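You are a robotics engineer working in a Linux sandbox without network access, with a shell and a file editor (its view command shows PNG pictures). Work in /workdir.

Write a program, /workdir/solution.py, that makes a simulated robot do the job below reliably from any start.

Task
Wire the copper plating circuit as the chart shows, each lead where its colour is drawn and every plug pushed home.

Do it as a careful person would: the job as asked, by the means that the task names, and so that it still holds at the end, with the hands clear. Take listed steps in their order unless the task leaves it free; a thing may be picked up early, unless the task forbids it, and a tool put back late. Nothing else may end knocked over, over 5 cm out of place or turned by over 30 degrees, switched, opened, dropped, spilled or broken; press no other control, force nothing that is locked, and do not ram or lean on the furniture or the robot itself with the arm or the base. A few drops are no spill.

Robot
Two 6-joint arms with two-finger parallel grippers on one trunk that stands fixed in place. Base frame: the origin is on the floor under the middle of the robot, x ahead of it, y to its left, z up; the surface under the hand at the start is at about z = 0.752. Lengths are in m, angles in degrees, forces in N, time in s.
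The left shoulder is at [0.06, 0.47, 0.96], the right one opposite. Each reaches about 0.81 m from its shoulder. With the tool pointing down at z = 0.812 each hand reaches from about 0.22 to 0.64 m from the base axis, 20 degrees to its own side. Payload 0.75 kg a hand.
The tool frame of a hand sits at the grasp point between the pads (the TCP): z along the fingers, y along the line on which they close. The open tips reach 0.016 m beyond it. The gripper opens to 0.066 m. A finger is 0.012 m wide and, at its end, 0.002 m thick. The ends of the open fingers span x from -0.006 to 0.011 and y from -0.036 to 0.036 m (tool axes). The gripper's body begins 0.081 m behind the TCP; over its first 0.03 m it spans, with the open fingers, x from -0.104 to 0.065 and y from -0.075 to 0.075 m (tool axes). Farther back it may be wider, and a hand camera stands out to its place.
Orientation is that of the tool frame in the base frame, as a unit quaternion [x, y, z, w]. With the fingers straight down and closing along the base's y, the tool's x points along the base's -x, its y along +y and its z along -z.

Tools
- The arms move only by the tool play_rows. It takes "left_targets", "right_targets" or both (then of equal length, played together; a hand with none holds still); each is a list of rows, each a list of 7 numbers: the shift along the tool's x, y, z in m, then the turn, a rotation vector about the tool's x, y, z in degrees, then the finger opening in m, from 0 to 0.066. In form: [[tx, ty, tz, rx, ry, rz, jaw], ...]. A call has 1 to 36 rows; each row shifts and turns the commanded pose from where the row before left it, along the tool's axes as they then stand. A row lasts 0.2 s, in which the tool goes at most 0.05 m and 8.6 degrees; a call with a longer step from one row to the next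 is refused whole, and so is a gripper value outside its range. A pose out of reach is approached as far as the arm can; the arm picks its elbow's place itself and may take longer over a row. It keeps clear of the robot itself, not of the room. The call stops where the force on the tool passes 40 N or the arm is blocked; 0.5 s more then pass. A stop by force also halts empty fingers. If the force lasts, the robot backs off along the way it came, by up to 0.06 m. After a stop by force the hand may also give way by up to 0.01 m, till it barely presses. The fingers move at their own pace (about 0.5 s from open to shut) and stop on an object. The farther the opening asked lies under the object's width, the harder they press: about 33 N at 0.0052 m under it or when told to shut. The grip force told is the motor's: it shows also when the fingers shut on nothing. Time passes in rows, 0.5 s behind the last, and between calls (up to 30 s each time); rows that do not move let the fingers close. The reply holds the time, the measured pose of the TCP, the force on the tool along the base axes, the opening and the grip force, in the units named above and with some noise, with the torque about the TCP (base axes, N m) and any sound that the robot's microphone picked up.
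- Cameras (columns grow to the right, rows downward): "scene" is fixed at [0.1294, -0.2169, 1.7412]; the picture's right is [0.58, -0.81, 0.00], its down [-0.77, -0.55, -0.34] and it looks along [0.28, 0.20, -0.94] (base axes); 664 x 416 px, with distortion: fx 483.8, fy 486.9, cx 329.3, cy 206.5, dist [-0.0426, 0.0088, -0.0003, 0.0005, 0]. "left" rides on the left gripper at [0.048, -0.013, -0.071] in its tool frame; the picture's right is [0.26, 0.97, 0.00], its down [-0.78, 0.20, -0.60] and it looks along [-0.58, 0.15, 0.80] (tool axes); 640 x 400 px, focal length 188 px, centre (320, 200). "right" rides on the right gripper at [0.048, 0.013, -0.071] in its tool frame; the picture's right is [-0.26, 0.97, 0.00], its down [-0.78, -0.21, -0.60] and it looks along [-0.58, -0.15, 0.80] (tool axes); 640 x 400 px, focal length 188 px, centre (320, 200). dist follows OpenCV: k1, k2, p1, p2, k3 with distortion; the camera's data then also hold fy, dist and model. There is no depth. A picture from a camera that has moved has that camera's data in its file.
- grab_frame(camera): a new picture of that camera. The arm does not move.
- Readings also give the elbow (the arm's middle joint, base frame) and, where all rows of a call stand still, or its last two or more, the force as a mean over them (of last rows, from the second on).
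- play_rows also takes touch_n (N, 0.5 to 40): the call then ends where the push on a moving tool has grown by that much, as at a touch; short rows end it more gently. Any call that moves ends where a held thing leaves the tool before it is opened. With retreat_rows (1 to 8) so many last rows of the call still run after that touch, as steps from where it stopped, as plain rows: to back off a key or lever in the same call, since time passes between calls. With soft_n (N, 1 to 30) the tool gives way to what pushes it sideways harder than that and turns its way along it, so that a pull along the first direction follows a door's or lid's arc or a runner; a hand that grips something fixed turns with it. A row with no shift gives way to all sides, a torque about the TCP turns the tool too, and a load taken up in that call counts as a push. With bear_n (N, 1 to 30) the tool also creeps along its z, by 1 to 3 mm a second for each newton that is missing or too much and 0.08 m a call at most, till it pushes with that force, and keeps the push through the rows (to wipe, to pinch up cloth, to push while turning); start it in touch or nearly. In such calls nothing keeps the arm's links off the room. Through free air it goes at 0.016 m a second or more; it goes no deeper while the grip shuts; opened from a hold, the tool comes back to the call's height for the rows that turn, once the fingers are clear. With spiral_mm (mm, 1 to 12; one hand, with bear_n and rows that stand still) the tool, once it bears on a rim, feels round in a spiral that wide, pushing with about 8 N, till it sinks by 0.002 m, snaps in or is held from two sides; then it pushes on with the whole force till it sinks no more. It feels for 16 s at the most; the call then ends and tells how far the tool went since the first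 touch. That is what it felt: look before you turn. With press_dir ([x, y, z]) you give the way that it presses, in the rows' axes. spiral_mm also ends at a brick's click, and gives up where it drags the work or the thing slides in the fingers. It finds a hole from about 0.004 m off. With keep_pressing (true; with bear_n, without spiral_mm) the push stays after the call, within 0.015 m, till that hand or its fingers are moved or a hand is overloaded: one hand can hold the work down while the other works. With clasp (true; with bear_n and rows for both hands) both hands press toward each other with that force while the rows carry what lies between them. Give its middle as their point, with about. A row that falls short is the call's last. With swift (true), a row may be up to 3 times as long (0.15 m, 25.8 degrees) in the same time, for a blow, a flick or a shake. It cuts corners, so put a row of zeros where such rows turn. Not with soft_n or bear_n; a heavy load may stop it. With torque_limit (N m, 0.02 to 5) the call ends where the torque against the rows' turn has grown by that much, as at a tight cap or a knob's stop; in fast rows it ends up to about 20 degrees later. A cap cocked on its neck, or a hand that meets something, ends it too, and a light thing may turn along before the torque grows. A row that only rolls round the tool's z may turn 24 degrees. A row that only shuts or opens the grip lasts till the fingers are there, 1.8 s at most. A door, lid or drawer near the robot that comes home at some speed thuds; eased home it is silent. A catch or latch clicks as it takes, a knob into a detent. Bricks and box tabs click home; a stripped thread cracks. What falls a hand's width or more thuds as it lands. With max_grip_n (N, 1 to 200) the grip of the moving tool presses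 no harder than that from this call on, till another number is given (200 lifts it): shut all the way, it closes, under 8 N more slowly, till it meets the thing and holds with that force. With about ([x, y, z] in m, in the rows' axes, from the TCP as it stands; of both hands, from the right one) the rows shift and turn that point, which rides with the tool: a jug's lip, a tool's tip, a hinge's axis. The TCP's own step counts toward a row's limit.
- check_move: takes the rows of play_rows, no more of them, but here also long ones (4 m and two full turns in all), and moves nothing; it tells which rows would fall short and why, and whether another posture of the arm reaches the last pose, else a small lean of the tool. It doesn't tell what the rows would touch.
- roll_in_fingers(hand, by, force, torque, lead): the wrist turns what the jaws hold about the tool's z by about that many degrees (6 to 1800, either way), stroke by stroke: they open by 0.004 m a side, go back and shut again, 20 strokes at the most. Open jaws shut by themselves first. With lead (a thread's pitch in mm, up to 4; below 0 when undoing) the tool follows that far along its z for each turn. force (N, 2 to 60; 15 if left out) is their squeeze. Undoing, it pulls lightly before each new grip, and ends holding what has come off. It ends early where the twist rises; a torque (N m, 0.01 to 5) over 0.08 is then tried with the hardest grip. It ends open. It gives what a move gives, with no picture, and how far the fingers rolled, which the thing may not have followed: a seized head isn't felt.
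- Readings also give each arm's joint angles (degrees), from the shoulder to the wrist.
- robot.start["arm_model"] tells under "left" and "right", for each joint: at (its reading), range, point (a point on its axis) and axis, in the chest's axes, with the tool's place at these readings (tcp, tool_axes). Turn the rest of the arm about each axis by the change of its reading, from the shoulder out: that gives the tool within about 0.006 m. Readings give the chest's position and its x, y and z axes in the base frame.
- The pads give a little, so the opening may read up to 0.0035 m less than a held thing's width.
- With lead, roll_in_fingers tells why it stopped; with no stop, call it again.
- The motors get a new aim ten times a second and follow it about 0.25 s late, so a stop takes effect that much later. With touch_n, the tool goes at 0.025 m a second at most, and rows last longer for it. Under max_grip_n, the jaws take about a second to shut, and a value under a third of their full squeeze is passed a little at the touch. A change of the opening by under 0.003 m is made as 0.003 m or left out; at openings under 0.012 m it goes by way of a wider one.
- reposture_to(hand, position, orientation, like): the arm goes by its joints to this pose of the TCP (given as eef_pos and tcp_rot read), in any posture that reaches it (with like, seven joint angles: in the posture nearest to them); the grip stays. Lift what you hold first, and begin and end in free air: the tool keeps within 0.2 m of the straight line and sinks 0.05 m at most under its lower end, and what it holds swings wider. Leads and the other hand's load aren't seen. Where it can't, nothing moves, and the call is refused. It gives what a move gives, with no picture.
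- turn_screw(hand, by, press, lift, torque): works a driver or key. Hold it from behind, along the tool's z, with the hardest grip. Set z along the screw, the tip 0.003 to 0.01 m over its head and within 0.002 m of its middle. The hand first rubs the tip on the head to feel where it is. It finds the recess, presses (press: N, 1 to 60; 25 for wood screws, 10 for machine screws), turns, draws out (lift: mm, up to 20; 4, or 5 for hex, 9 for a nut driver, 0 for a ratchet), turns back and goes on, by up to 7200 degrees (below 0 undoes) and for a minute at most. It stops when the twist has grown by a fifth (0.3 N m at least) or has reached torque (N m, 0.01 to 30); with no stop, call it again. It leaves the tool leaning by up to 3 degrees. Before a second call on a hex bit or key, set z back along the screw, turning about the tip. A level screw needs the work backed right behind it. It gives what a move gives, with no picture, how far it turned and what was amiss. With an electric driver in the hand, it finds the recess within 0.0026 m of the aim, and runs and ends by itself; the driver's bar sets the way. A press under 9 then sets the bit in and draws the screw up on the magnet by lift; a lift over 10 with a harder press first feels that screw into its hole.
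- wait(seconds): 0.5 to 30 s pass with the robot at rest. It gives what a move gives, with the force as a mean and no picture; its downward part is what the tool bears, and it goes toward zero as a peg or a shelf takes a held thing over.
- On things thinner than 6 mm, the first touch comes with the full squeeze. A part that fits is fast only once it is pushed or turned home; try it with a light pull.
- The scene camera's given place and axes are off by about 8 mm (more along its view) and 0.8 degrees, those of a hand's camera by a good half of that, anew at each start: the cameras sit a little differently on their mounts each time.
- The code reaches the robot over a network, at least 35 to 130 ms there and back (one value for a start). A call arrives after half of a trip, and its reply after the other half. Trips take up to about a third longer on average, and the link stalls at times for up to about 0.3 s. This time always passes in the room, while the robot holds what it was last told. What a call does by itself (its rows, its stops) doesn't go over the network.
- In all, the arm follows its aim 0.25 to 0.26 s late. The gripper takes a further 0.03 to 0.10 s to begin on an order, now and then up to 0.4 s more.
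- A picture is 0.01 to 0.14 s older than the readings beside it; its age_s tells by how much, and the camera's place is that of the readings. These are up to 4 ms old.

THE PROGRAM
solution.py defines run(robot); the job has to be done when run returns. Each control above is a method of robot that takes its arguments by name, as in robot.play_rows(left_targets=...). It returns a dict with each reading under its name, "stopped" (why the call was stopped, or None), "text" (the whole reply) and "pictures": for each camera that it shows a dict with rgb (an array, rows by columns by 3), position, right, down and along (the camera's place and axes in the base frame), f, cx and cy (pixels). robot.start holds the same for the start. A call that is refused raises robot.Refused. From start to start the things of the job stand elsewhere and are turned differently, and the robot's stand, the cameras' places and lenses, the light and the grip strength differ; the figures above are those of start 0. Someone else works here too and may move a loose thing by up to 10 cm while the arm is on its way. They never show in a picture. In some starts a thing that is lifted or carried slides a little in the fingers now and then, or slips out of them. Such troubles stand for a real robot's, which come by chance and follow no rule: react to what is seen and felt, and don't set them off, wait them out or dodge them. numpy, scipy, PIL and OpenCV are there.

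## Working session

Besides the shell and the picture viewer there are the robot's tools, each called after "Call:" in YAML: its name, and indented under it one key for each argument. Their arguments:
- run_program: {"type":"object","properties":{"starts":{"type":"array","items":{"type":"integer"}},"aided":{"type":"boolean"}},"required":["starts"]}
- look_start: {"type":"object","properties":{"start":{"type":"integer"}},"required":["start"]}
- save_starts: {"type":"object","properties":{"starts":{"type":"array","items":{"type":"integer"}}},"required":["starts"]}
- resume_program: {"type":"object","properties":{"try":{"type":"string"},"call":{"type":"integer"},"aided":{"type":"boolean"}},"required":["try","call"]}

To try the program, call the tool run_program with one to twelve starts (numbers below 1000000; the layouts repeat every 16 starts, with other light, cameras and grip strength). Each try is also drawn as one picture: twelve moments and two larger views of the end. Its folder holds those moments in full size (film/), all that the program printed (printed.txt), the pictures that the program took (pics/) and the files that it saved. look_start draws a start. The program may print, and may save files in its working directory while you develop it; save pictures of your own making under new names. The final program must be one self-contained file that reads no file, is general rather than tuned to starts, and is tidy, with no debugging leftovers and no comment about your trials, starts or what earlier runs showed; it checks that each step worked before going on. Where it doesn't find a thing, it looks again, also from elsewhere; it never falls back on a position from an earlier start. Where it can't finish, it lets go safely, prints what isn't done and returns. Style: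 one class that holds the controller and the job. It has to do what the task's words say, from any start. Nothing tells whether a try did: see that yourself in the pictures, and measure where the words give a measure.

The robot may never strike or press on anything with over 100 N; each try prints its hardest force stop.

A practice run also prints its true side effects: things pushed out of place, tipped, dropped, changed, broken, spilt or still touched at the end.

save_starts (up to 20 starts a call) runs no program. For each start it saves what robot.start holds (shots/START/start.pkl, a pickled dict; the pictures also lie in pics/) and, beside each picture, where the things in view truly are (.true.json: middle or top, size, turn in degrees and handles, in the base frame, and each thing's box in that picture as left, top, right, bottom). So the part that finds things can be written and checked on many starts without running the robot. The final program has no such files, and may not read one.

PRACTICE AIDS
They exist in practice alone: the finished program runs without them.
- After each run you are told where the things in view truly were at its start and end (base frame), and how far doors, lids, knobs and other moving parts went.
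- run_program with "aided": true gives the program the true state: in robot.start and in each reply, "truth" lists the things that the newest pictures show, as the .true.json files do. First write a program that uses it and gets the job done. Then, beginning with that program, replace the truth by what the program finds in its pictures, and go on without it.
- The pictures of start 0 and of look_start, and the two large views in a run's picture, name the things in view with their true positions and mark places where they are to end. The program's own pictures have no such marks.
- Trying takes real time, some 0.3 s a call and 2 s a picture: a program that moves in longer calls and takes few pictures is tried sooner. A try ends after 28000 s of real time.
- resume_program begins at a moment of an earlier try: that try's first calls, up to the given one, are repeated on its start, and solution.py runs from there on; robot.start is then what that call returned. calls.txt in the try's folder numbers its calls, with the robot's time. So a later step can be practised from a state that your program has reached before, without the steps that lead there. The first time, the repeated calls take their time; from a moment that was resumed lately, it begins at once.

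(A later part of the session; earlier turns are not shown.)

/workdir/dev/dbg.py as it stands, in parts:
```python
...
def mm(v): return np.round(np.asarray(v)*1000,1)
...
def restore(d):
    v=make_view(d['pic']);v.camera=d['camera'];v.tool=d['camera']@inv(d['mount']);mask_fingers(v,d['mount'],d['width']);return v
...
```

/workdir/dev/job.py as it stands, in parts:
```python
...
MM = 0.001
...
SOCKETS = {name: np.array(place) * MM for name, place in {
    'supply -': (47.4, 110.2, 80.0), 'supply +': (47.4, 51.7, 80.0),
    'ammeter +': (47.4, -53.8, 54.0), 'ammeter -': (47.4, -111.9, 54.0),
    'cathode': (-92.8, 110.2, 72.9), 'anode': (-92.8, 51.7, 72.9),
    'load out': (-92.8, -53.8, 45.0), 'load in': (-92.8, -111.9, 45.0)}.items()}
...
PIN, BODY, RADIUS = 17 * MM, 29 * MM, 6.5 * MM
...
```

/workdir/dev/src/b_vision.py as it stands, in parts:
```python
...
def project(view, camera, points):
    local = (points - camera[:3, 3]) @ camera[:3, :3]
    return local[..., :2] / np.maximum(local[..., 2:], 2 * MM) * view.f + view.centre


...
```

View /workdir/view/a.png

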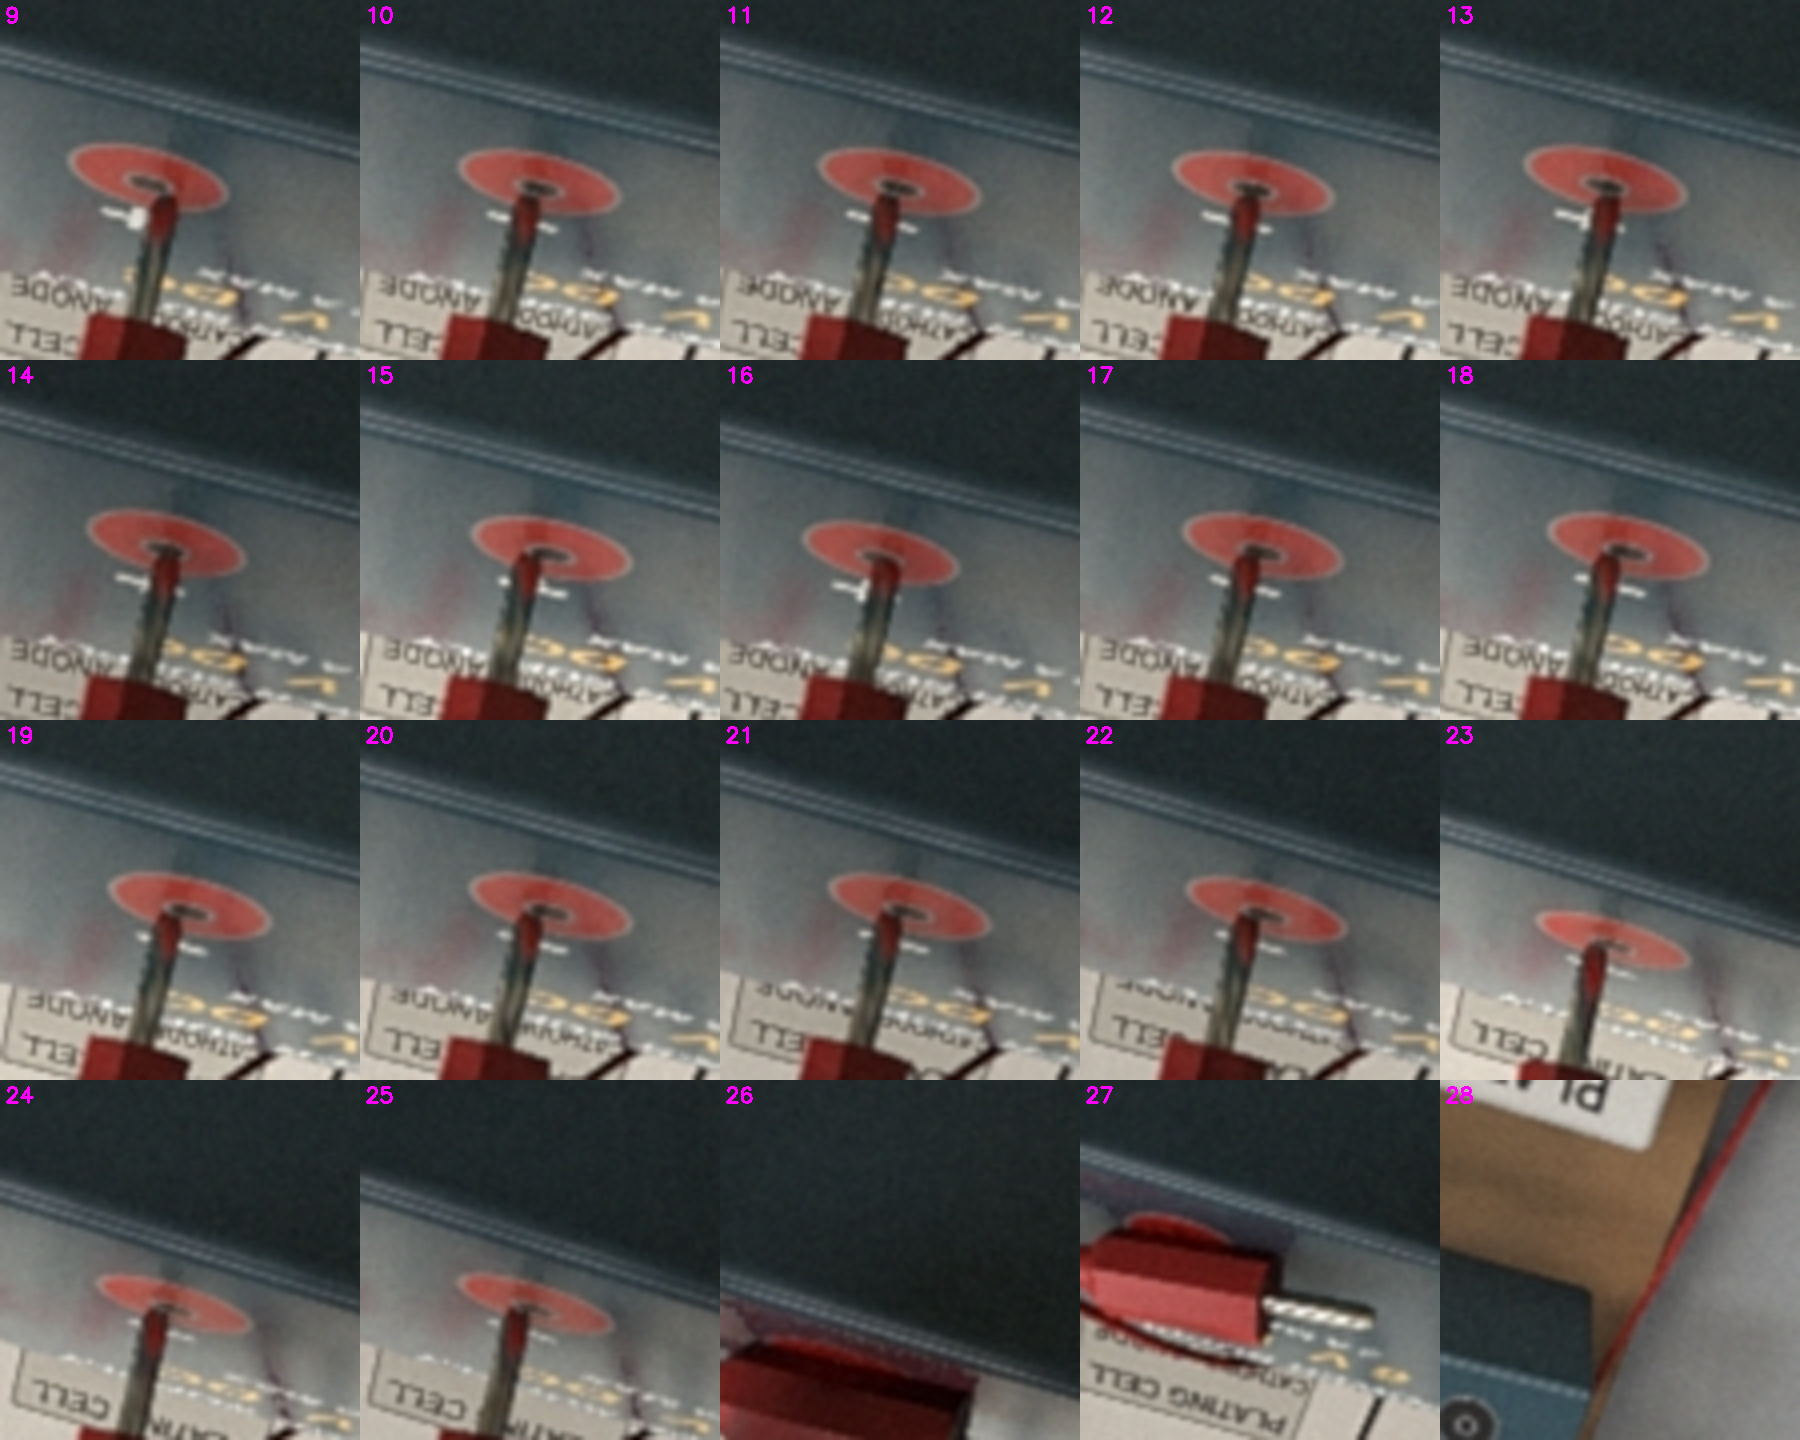

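```bash
cd /workdir; grep -v "look" runs/007_start5/printed.txt | sed -n '28,150p' | cut -c1-200
```

```text
held [17.5 -0.3 17.6] [59.9  0.8] 0.58 tip-socket [ 0.4  0.1 30.7] axis [ -0.1   0.8 -57.3]
#20 left 3 t 28.4 at [ 41.9  52.7 133.8] lag [-0.1 -0.8 -0.4 -0.5  0.3  0.5] F [-0.5, -0.1, 2.1] w 0.0122 30.8   
     miss [0.8 0.3 0.6] [-0.   0.  -0.1] q [ -59.   37.   91.   81.   47. -114.]
held [17.6 -0.3 17.6] [60.1  0.9] 0.59 tip-socket [ 0.9  0.3 12.7] axis [ -0.3   0.9 -57.3]
[[ 7.27 -1.16 -2.92  1.54  1.37  0.05]
 [ 7.25  1.81  4.89 -0.94  3.52  0.55]
 [-0.1  -9.98 -5.97  2.04  1.33 -0.  ]]
joint 0 others [-0.21 -0.85 -0.31  0.3   0.27 -0.16]
[[-0.09 -0.03  0.03  0.09  0.15  0.21  0.27  0.33  0.39  0.45  0.39  0.33  0.27  0.21  0.15  0.09  0.03 -0.03 -0.09 -0.15 -0.21 -0.27 -0.33 -0.39 -0.45 -0.51 -0.45 -0.39 -0.33 -0.27 -0.21 -0.15]
 [-0.06 -0.03 -0.02  0.01  0.11  0.16  0.16  0.2   0.27  0.29  0.32  0.33  0.33  0.34  0.32  0.18  0.18  0.09  0.08  0.   -0.01 -0.07 -0.1  -0.19 -0.2  -0.31 -0.31 -0.31 -0.32 -0.31 -0.3  -0.21]]
joint 1 others [ 0.09 -0.23 -0.07  0.15  0.01 -0.15]
[[-0.85 -0.7  -0.55 -0.4  -0.25 -0.1   0.05  0.2   0.35  0.5   0.35  0.2   0.05 -0.1  -0.25 -0.4  -0.55 -0.7  -0.85 -1.   -1.15 -1.3  -1.45 -1.6  -1.75 -1.9  -1.75 -1.6  -1.45 -1.3  -1.15 -1.  ]
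 [-0.03  0.   -0.03 -0.02 -0.02 -0.01 -0.05 -0.02  0.03 -0.03 -0.04 -0.03  0.02  0.02  0.02 -0.   -0.    0.01 -0.03 -0.04 -0.05 -0.04 -0.04 -0.09 -0.12 -0.15 -0.17 -0.23 -0.21 -0.24 -0.26 -0.23]]
joint 2 others [ 0.03 -0.25 -0.31 -0.54 -0.06  0.32]
[[ 0.2   0.3   0.4   0.5   0.6   0.7   0.8   0.9   1.    1.1   1.    0.9   0.8   0.7   0.6   0.5   0.4   0.3   0.2   0.1   0.   -0.1  -0.2  -0.3  -0.4  -0.5  -0.4  -0.3  -0.2  -0.1   0.    0.1 ]
 [ 0.11  0.09  0.21  0.11  0.16  0.43  0.77  0.61  0.62  0.71  0.71  0.75  0.74  0.66  0.54  0.59  0.5   0.52  0.45  0.32  0.18  0.2  -0.3  -0.46 -0.49 -0.5  -0.61 -0.6  -0.39 -0.47 -0.47 -0.31]]
joint 3 others [-0.01 -0.17  0.39 -0.23  0.04  0.36]
[[ 0.54  0.64  0.74  0.84  0.94  1.04  1.14  1.24  1.34  1.44  1.34  1.24  1.14  1.04  0.94  0.84  0.74  0.64  0.54  0.44  0.34  0.24  0.14  0.04 -0.06 -0.16 -0.06  0.04  0.14  0.24  0.34  0.44]
 [ 0.03  0.21  0.62  0.64  0.64  0.81  0.66  0.66  1.02  1.04  1.05  1.05  1.24  1.37  1.39  0.93  0.6   0.83  0.73  0.76  0.67  0.68  0.71 -0.19 -0.15 -0.16 -0.17 -0.19 -0.23 -0.27 -0.35 -0.23]]
joint 4 others [-0.    0.   -0.15  0.4  -0.24 -0.39]
[[ 0.01  0.11  0.21  0.31  0.41  0.51  0.61  0.71  0.81  0.91  0.81  0.71  0.61  0.51  0.41  0.31  0.21  0.11  0.01 -0.09 -0.19 -0.29 -0.39 -0.49 -0.59 -0.69 -0.59 -0.49 -0.39 -0.29 -0.19 -0.09]
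 [-0.01  0.02  0.21  0.25  0.15  0.33  0.71  0.6   0.66  0.66  0.77  0.77  0.77  0.77  0.68  0.5   0.51  0.63  0.22  0.13  0.14  0.13 -0.15  0.04 -0.1  -0.25 -0.25 -0.25 -0.25 -0.42 -0.23 -0.24]]
peck 0 4 tries 3 land [0.7  4.59] tip [-0.54  3.48  0.79] lag [ 0.19  0.76 -0.36 -0.56  0.15  0.64] F [2.8, -3.3, -2.1] T [0.06, -0.05, 0.11]
     tip [-0.72  3.05  0.37] lag [ 0.2   0.43 -0.1   0.06 -0.08  0.13] F [1.5, -2.9, 0.9] T [-0.05, -0.09, -0.01]
     tip [-0.88  3.06  0.37] lag [ 0.21  0.1  -0.11 -0.1  -0.13  0.27] F [-1.5, 0.9, -0.4] T [-0.03, 0.02, -0.06]
     tip [-0.55  2.62  0.69] lag [ 0.19 -0.17 -0.04  0.36 -0.08 -0.43] F [1.2, -2.1, -0.4] T [0.04, 0.04, 0.03]
     tip [-0.84  2.94  0.37] lag [ 0.2  -0.49 -0.04  0.12 -0.12 -0.09] F [-0.2, 1.2, 1.4] T [-0.03, -0.01, -0.08]
     tip [-0.84  2.94  0.37] lag [ 0.2  -0.79 -0.04  0.12 -0.12 -0.09] F [0.3, 1.1, 3.2] T [-0.13, 0.1, -0.07]
held [17.5 -0.4 17.8] [59.51  0.5 ] 0.58 tip-socket [-2.5  2.9  1.4] axis [ -0.04   0.41 -57.3 ]
peck 0 0 tries 0 land [ 0.06 -0.  ] tip [ 0.33 -0.44  2.28] lag [ 0.27 -0.84 -0.34 -0.23  0.2   0.17] F [0.2, -0.1, 2.8] T [0.06, -0.03, 0.09]
     tip [-0.07 -0.69  0.84] lag [ 0.27 -1.03 -0.29 -0.14  0.03  0.2 ] F [-0.3, -0.3, 3.7] T [0.04, -0.02, 0.09]
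     tip [ 0.01 -0.66  0.74] lag [ 0.23 -1.25 -0.34 -0.05  0.12  0.51] F [-1.6, 1.7, 6.8] T [-0.01, 0.08, 0.0]
     tip [ 0.26 -0.72  0.76] lag [ 0.2  -1.5  -0.28  0.4   0.18  0.45] F [-0.5, 0.7, 8.0] T [0.02, -0.08, 0.04]
     tip [ 0.8  -0.82  0.66] lag [ 0.23 -1.72 -0.36  0.48  0.18  0.42] F [-3.3, 4.6, 10.3] T [0.1, 0.03, 0.01]
     tip [ 1.   -0.84  0.68] lag [ 0.18 -1.91 -0.52  0.44  0.4   0.67] F [-4.4, 5.4, 12.7] T [-0.06, -0.02, -0.17]
held [17.4 -0.3 17.5] [60.23  0.92] 0.54 tip-socket [-1.5 -0.5  1.5] axis [ -0.22   1.79 -57.27]
peck 0 0 tries 3 land [-0.09  0.57] tip [0.09 0.21 1.8 ] lag [ 0.28 -0.35 -0.2  -0.79  0.12  0.91] F [-2.2, 3.4, 1.5] T [0.02, -0.06, 0.03]
     tip [ 0.43 -0.35  2.23] lag [ 0.24 -0.6  -0.2  -0.43  0.24  0.2 ] F [-0.3, 0.7, 0.8] T [0.05, 0.0, 0.08]
     tip [ 0.3  -0.14  0.59] lag [ 0.24 -0.73 -0.15 -0.22  0.19  0.14] F [-2.1, 2.3, 2.7] T [0.01, 0.04, 0.08]
     tip [ 0.92 -0.69  0.5 ] lag [ 0.26 -0.95 -0.09  0.37  0.09 -0.2 ] F [-1.7, 0.7, 2.8] T [0.09, -0.01, 0.09]
     tip [ 0.72 -0.89  0.5 ] lag [ 0.23 -1.24 -0.11  0.34  0.11 -0.19] F [-1.0, 3.2, 6.5] T [-0.01, 0.07, -0.05]
     tip [ 0.71 -0.77  0.51] lag [ 0.19 -1.46 -0.35 -0.08  0.27  0.57] F [-2.1, 4.2, 7.6] T [-0.08, -0.03, -0.14]
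held [17.5 -0.3 17.5] [60.08  0.87] 0.55 tip-socket [-1.2 -0.7  1.4] axis [ -0.18   1.19 -57.29]
peck -1 0 tries 2 land [-0.89 -0.37] tip [-0.34 -1.25  4.62] lag [ 0.12 -0.53 -0.27 -0.23 -0.09  0.71] F [-0.7, -0.4, 1.6] T [-0.07, 0.13, -0.11]
     tip [ 0.15 -1.66  4.72] lag [ 0.14 -0.8  -0.2   0.21 -0.16  0.14] F [0.3, -0.2, 1.6] T [-0.09, 0.09, -0.02]
     tip [-0.1  -0.8   2.86] lag [ 0.18 -0.95 -0.25 -0.11 -0.14  0.41] F [-0.4, -1.0, 2.2] T [0.02, -0.05, 0.09]
     tip [-0.2  -0.4   0.39] lag [ 0.21 -1.   -0.22  0.   -0.21  0.31] F [-1.3, 1.4, 4.7] T [-0.03, -0.03, 0.04]
     tip [-0.13 -0.38  0.4 ] lag [ 0.18 -1.27 -0.21  0.16 -0.16  0.42] F [-3.2, 3.9, 6.6] T [-0.11, 0.04, -0.08]
     tip [ 0.2  -0.4   0.43] lag [ 0.13 -1.44 -0.37  0.2   0.07  0.59] F [-4.1, 4.3, 8.1] T [-0.02, 0.15, -0.07]
held [17.4 -0.3 17.5] [60.14  0.99] 0.57 tip-socket [-2.2  0.1  1.5] axis [ -0.12   1.79 -57.27]
peck 1 0 tries 2 land [1.24 0.15] tip [ 1.56 -0.36  2.64] lag [ 0.34  0.81 -0.73 -0.48  0.1   0.68] F [3.0, -3.7, -1.3] T [0.0, 0.01, 0.0]
     tip [ 1.21 -0.14  1.7 ] lag [ 0.36  0.49 -0.47 -0.15 -0.09  0.33] F [1.4, -3.7, -1.3] T [0.07, -0.01, 0.13]
     tip [1.2  0.01 1.3 ] lag [ 0.32  0.27 -0.4   0.12  0.04 -0.08] F [1.7, -2.3, 0.9] T [0.1, -0.02, 0.12]
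     tip [0.54 1.03 0.46] lag [ 0.32 -0.05 -0.4  -0.4   0.06  0.66] F [-1.0, 2.8, 0.6] T [-0.04, 0.0, -0.09]
     tip [0.54 1.03 0.46] lag [ 0.32 -0.35 -0.4  -0.4   0.06  0.66] F [0.6, 1.5, 1.5] T [-0.05, -0.03, -0.07]
     tip [0.54 1.03 0.46] lag [ 0.32 -0.65 -0.4  -0.4   0.06  0.66] F [-1.5, 2.6, 2.9] T [-0.03, 0.07, -0.01]
held [17.4 -0.3 17.6] [60.03  0.89] 0.54 tip-socket [-1.6  1.1  1.5] axis [ -0.47   1.3  -57.28]
peck 0 1 tries 3 land [0.47 2.03] tip [-0.7   1.36  1.05] lag [ 0.22  0.58 -0.26 -0.06  0.37  0.47] F [0.7, -0.2, -0.9] T [0.1, -0.08, 0.07]
     tip [-0.7   0.93  1.06] lag [ 0.2   0.32 -0.34 -0.12  0.41  0.27] F [0.7, 0.0, -0.4] T [0.03, -0.05, 0.13]
     tip [-0.34  0.01  1.67] lag [ 0.25 -0.03 -0.39 -0.02  0.16  0.29] F [0.2, -1.5, 0.4] T [0.02, -0.05, 0.1]
     tip [-0.63  0.38  1.16] lag [ 0.21 -0.29 -0.35 -0.03  0.26  0.27] F [-0.8, 2.0, 0.6] T [-0.01, 0.02, -0.06]
     tip [-0.83  0.34  0.94] lag [ 0.26 -0.66 -0.23  0.02  0.03  0.27] F [-1.1, 1.4, 1.4] T [0.05, -0.03, -0.03]
     tip [-0.93  0.53  0.53] lag [ 0.22 -0.87 -0.36 -0.2   0.17  0.64] F [-1.4, 2.6, 4.8] T [-0.06, -0.08, -0.05]
held [17.4 -0.3 17.6] [60.    0.84] 0.55 tip-socket [-3.1  0.8  1.5] axis [ -0.87   0.84 -57.29]
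peck 0 -1 tries 1 land [ 0.1  -0.76] tip [ 0.31 -1.09  1.73] lag [ 0.28  0.01 -0.44 -0.02  0.65  0.61] F [-0.2, -0.8, 1.3] T [0.11, -0.09, 0.04]
     tip [ 0.19 -1.4   1.53] lag [ 0.26 -0.27 -0.43  0.03  0.62  0.39] F [-1.2, 0.8, 1.6] T [0.08, -0.07, 0.14]
     tip [-0.66 -1.91  0.28] lag [ 0.28 -0.56 -0.38 -0.17  0.27  0.62] F [-0.7, 1.6, 3.6] T [0.02, -0.12, 0.16]
     tip [-0.55 -2.27  0.38] lag [ 0.29 -0.88 -0.32  0.05  0.14  0.5 ] F [-2.1, 1.3, 3.9] T [0.11, -0.03, 0.17]
     tip [-0.44 -2.29  0.28] lag [ 0.29 -1.14 -0.38 -0.    0.19  0.45] F [-2.0, 4.1, 7.3] T [-0.04, 0.05, -0.04]
     tip [ 0.01 -2.36  0.19] lag [ 0.28 -1.36 -0.34  0.45  0.24  0.4 ] F [-3.6, 4.8, 10.3] T [0.02, 0.0, -0.02]
held [17.3 -0.3 17.6] [60.01  0.91] 0.56 tip-socket [-2.3 -2.2  1.5] axis [ -0.3    1.32 -57.28]
peck -2 0 tries 3 land [-2.11 -0.39] tip [-1.57 -1.25  4.49] lag [ 0.37  0.29 -0.47  0.48 -0.26 -0.06] F [0.5, -1.6, -0.5] T [-0.05, 0.04, -0.15]
     tip [-1.85 -0.19  3.25] lag [ 0.39  0.06 -0.43  0.27 -0.19  0.11] F [1.2, -2.2, -0.1] T [-0.04, 0.05, -0.04]
     tip [-2.25  0.12  2.82] lag [ 0.4  -0.28 -0.35  0.12 -0.27  0.2 ] F [1.8, -1.5, 0.7] T [-0.01, 0.01, -0.05]
     tip [-2.6   0.51  2.72] lag [ 0.39 -0.61 -0.35 -0.1  -0.21  0.41] F [-0.3, 2.0, 1.8] T [-0.02, 0.05, -0.16]
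     tip [-2.51  0.93  0.47] lag [ 0.39 -0.62 -0.38  0.05 -0.11  0.09] F [0.4, 0.9, 1.7] T [-0.07, 0.08, -0.12]
     tip [-2.72  0.86 -0.25] lag [ 0.36 -0.83 -0.39  0.11 -0.11  0.22] F [0.3, 0.6, 2.8] T [-0.04, -0.12, 0.01]
held [17.5 -0.3 17.5] [60.32  0.87] 0.53 tip-socket [-5.1  1.1  0.8] axis [ -1.24   1.34 -57.27]
peck 0 0 tries 3 land [ 0.11 -0.25] tip [ 0.41 -0.73  2.42] lag [ 0.42  0.5  -0.47 -0.32  0.13  0.57] F [1.6, -3.5, -0.8] T [0.05, -0.04, 0.09]
     tip [ 0.68 -1.13  2.85] lag [ 0.39  0.23 -0.57 -0.27  0.2   0.57] F [1.4, -1.2, 1.0] T [0.05, -0.01, 0.14]
     tip [ 0.62 -1.88  3.05] lag [ 0.38 -0.1  -0.44  0.17  0.05  0.18] F [0.6, -0.5, -0.5] T [0.08, -0.06, 0.07]
     tip [ 0.03 -1.86  2.54] lag [ 0.34 -0.38 -0.48 -0.09  0.05  0.5 ] F [1.2, 0.9, 2.1] T [0.0, 0.03, -0.12]
     tip [ 0.01 -1.9   2.02] lag [ 0.34 -0.62 -0.46 -0.02  0.05  0.14] F [-0.8, 1.5, 0.8] T [-0.05, 0.06, -0.11]
     tip [-0.03 -1.48  0.38] lag [ 0.33 -0.71 -0.57 -0.14  0.1   0.62] F [-1.2, 2.7, 5.3] T [-0.06, -0.11, -0.02]
held [17.4 -0.3 17.6] [60.1   0.87] 0.55 tip-socket [-2.4 -1.2  1.5] axis [ -0.63   1.06 -57.29]
push tip [ 0.07 -1.48  0.38] lag [ 0.27 -1.01 -0.84 -0.72  0.22  1.4 ] F [-3.4, 3.2, 6.5] T [0.06, 0.11, 0.03]
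push tip [ 0.45 -2.    0.4 ] lag [ 0.2  -1.29 -0.85 -0.37  0.29  1.07] F [-2.4, 1.2, 7.6] T [0.06, 0.08, 0.01]
held [17.3 -0.3 17.5] [60.08  0.99] 0.57 tip-socket [-1.7 -1.7  1.5] axis [ -0.21   0.79 -57.29]
push tip [ 0.93 -2.02  0.31] lag [ 0.13 -1.5  -0.9   0.09  0.44  0.8 ] F [-1.4, 0.7, 10.3] T [0.06, 0.03, 0.1]
push tip [ 1.3  -2.13  0.21] lag [ 0.12 -1.72 -1.06  0.28  0.49  0.83] F [-0.7, -0.2, 11.8] T [0.01, -0.03, 0.07]
held [17.3 -0.3 17.4] [60.24  1.09] 0.59 tip-socket [-1.2 -1.7  1.5] axis [  0.43   0.5  -57.3 ]
push tip [ 1.6  -2.14  0.23] lag [ 0.12 -1.93 -1.21  0.55  0.57  0.8 ] F [-1.5, -1.4, 14.1] T [0.08, -0.02, 0.04]
push tip [ 1.88 -2.18  0.25] lag [ 0.11 -2.09 -1.57  0.45  0.74  1.09] F [-0.2, -1.8, 15.9] T [0.01, -0.04, 0.05]
held [17.2 -0.2 17.4] [60.68  1.17] 0.59 tip-socket [-0.8 -1.8  1.4] axis [  0.64   0.24 -57.3 ]
push tip [ 2.07 -2.15  0.25] lag [ 0.2  -2.39 -1.48  1.23  0.59  0.63] F [1.0, -4.3, 18.7] T [-0.11, -0.14, 0.01]
push tip [ 2.38 -2.29  0.07] lag [ 0.24 -2.52 -1.77  1.43  0.71  0.61] F [1.9, -4.9, 20.2] T [-0.11, -0.14, -0.08]
held [17.2 -0.3 17.4] [60.62  1.13] 0.60 tip-socket [-0.6 -1.7  1.3] axis [  1.56  -0.46 -57.28]
push tip [ 2.34 -2.16  0.07] lag [ 0.36 -2.81 -1.91  1.61  0.56  0.69] F [4.2, -4.5, 22.1] T [-0.16, -0.18, -0.1]
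push tip [ 1.98 -1.96 -0.21] lag [ 0.34 -2.96 -2.27  1.35  0.81  0.89] F [4.7, -5.5, 23.2] T [-0.22, -0.21, -0.07]
held [17.  -0.4 17.3] [60.14  0.77] 0.61 tip-socket [-0.9 -1.7  1.2] axis [  2.46  -1.48 -57.23]
push tip [-1.43 -1.8  -2.77] lag [ 0.09 -3.19 -2.09  1.18  0.94  0.87] F [1.3, -3.7, 22.5] T [-0.13, -0.16, -0.07]
push tip [-1.52 -1.86 -3.09] lag [-0.06 -3.66 -1.84  1.27  0.91  0.72] F [0.4, -3.1, 23.5] T [-0.11, -0.25, 0.02]
held [14.7 -0.5 16.2] [58.69  0.12] 0.63 tip-socket [-3.8 -1.6  0.6] axis [  3.9   -2.69 -57.1 ]
push tip [-1.39 -2.02 -3.31] lag [-0.24 -4.08 -1.73  1.17  0.97  0.8 ] F [-3.1, -0.9, 24.2] T [-0.04, -0.25, 0.14]
push tip [ 0.01 -1.96 -3.9 ] lag [-0.35 -4.26 -1.85  1.19  1.23  0.8 ] F [-3.3, -0.8, 24.7] T [-0.04, -0.29, 0.17]
held [13.9 -0.4 15.5] [59.08  0.55] 0.57 tip-socket [-2.7 -1.6  0.9] axis [  3.99  -2.59 -57.1 ]
#308 left 2 t 262.4 at [ 36.4  52.9 117.4] lag [-0.3 -1.2 -0.9 -0.2  0.6  1.1] F [-3.8, 1.7, 7.4] w 0.0122 31.1   
     miss [ 0.1 -0.1  0. ] [-0.16  0.36  0.29] q [ -60.   38.   95.   91.   46. -128.]
held [13.8 -0.4 15.5] [59.52  0.62] 0.58 tip-socket [-2.4 -1.7  1. ] axis [  3.29  -2.77 -57.14]
#310 left 4 t 264.3 at [ 37.3  56.8 108.9] lag [ 0.  -0.6 -0.7 -0.2  0.3  0.5] F [-0.7, -1.2, 1.9] w 0.0361 0.1   
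#312 left 3 t 265.8 at [  2.5  63.9 133. ] lag [ 0.4  1.6 -0.6 -0.  -0.3  0.3] F [3.5, -4.5, -3.9] w 0.0361 0.1   
     miss [ 0.3  2.8 -4.5] [0.95 0.38 0.09] q [ -63.   33.  101.   88.   49. -126.]
#314 left 16 t 269.8 at [-28.9 121.  220.1] lag [ 0.1  1.7 -0.7  0.1 -0.1 -0.1] F [4.3, -5.9, -0.5] w 0.0361 0.0   
     miss [1.1 1.  0.1] [0.04 0.26 0.01] q [-49.  21.  80.   6.  74. -51.]
#316 left 9 t 272.6 at [-101.4  360.1  283.9] lag [ 0.   0.9 -0.6 -0.1 -0.4  0.2] F [4.7, -2.2, 1.1] w 0.0361 0.0   
     miss [-1.4  0.1  3.9] [-0.76 -0.57 -0.26] q [-22. -15. 112.  -2.  83. -22.]
```

```bash
cd /workdir; cat > dev/t10.py <<'E'
import sys,pickle; sys.path.insert(0,'/workdir/dev')
from dbg import *
np.set_printoptions(precision=2)
ims=[]
for run,i in (('006',9),('007',10),('007',12),('007',13),('007',14),('007',16)):
    V=pickle.load(open(f'runs/{run}_start5/views.pkl','rb'))
    v=restore(V[i]);k=12;im=cv2.resize(V[i]['pic']['rgb'],None,fx=k,fy=k,interpolation=cv2.INTER_CUBIC)
    a=np.arange(24)*np.pi/12
    for r in (9.6,2.2):
        for u in project(v,v.camera,SOCKETS['supply +']+r*MM*np.c_[np.cos(a),np.sin(a),0*a]): cv2.circle(im,tuple(np.round((u+.5)*k-.5).astype(int)),1,(0,255,0),-1)
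    ax=np.array([np.sin(1.047),0.01,np.cos(1.047)]);u=project(v,V[i]['mount'],np.array([17.4,-.3,17.5])*MM+PIN*ax);cv2.circle(im,tuple(np.round((u+.5)*k-.5).astype(int)),2,(255,255,0),-1)
    ims.append(im[105*k:165*k,310*k:360*k]);print(run,i,mm(v.camera[:3,3]-SOCKETS['supply +']),mm(V[i]['mount'][:3,3]),u,[(t['centre'],t['tilt']) for t in V[i]['truth'] if t['name']=='red banana plug'] if isinstance(V[i]['truth'],list) else V[i]['truth'])
cv2.imwrite('view/a.png',np.vstack([np.hstack(ims[:3]),np.hstack(ims[3:])])[:,:,::-1])
E
python3 dev/t10.py | cut -c1-400
```

```text
006 9 [-93.   -6.9  31.7] [ 53.4 -14.6 -69.8] [337.75 122.42] [([0.472, 0.051, 0.852], 4), ([0.339, 0.184, 0.747], 90)]
007 10 [-95.9  -6.7  31. ] [ 53.4 -14.6 -69.8] [337.75 122.42] [([0.47, 0.051, 0.853], 1), ([0.339, 0.184, 0.747], 90)]
007 12 [-96.7  -6.3  30.9] [ 53.4 -14.6 -69.8] [337.75 122.42] [([0.469, 0.052, 0.853], 1), ([0.339, 0.184, 0.747], 90)]
007 13 [-95.9  -5.3  31.7] [ 53.4 -14.6 -69.8] [337.75 122.42] [([0.47, 0.053, 0.853], 2), ([0.339, 0.184, 0.747], 90)]
007 14 [-97.2  -5.6  32.5] [ 53.4 -14.6 -69.8] [337.75 122.42] [([0.468, 0.053, 0.853], 2), ([0.339, 0.184, 0.747], 90)]
007 16 [-98.9  -5.8  31.9] [ 53.4 -14.6 -69.8] [337.75 122.42] [([0.467, 0.053, 0.852], 3), ([0.339, 0.184, 0.747], 90)]
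```

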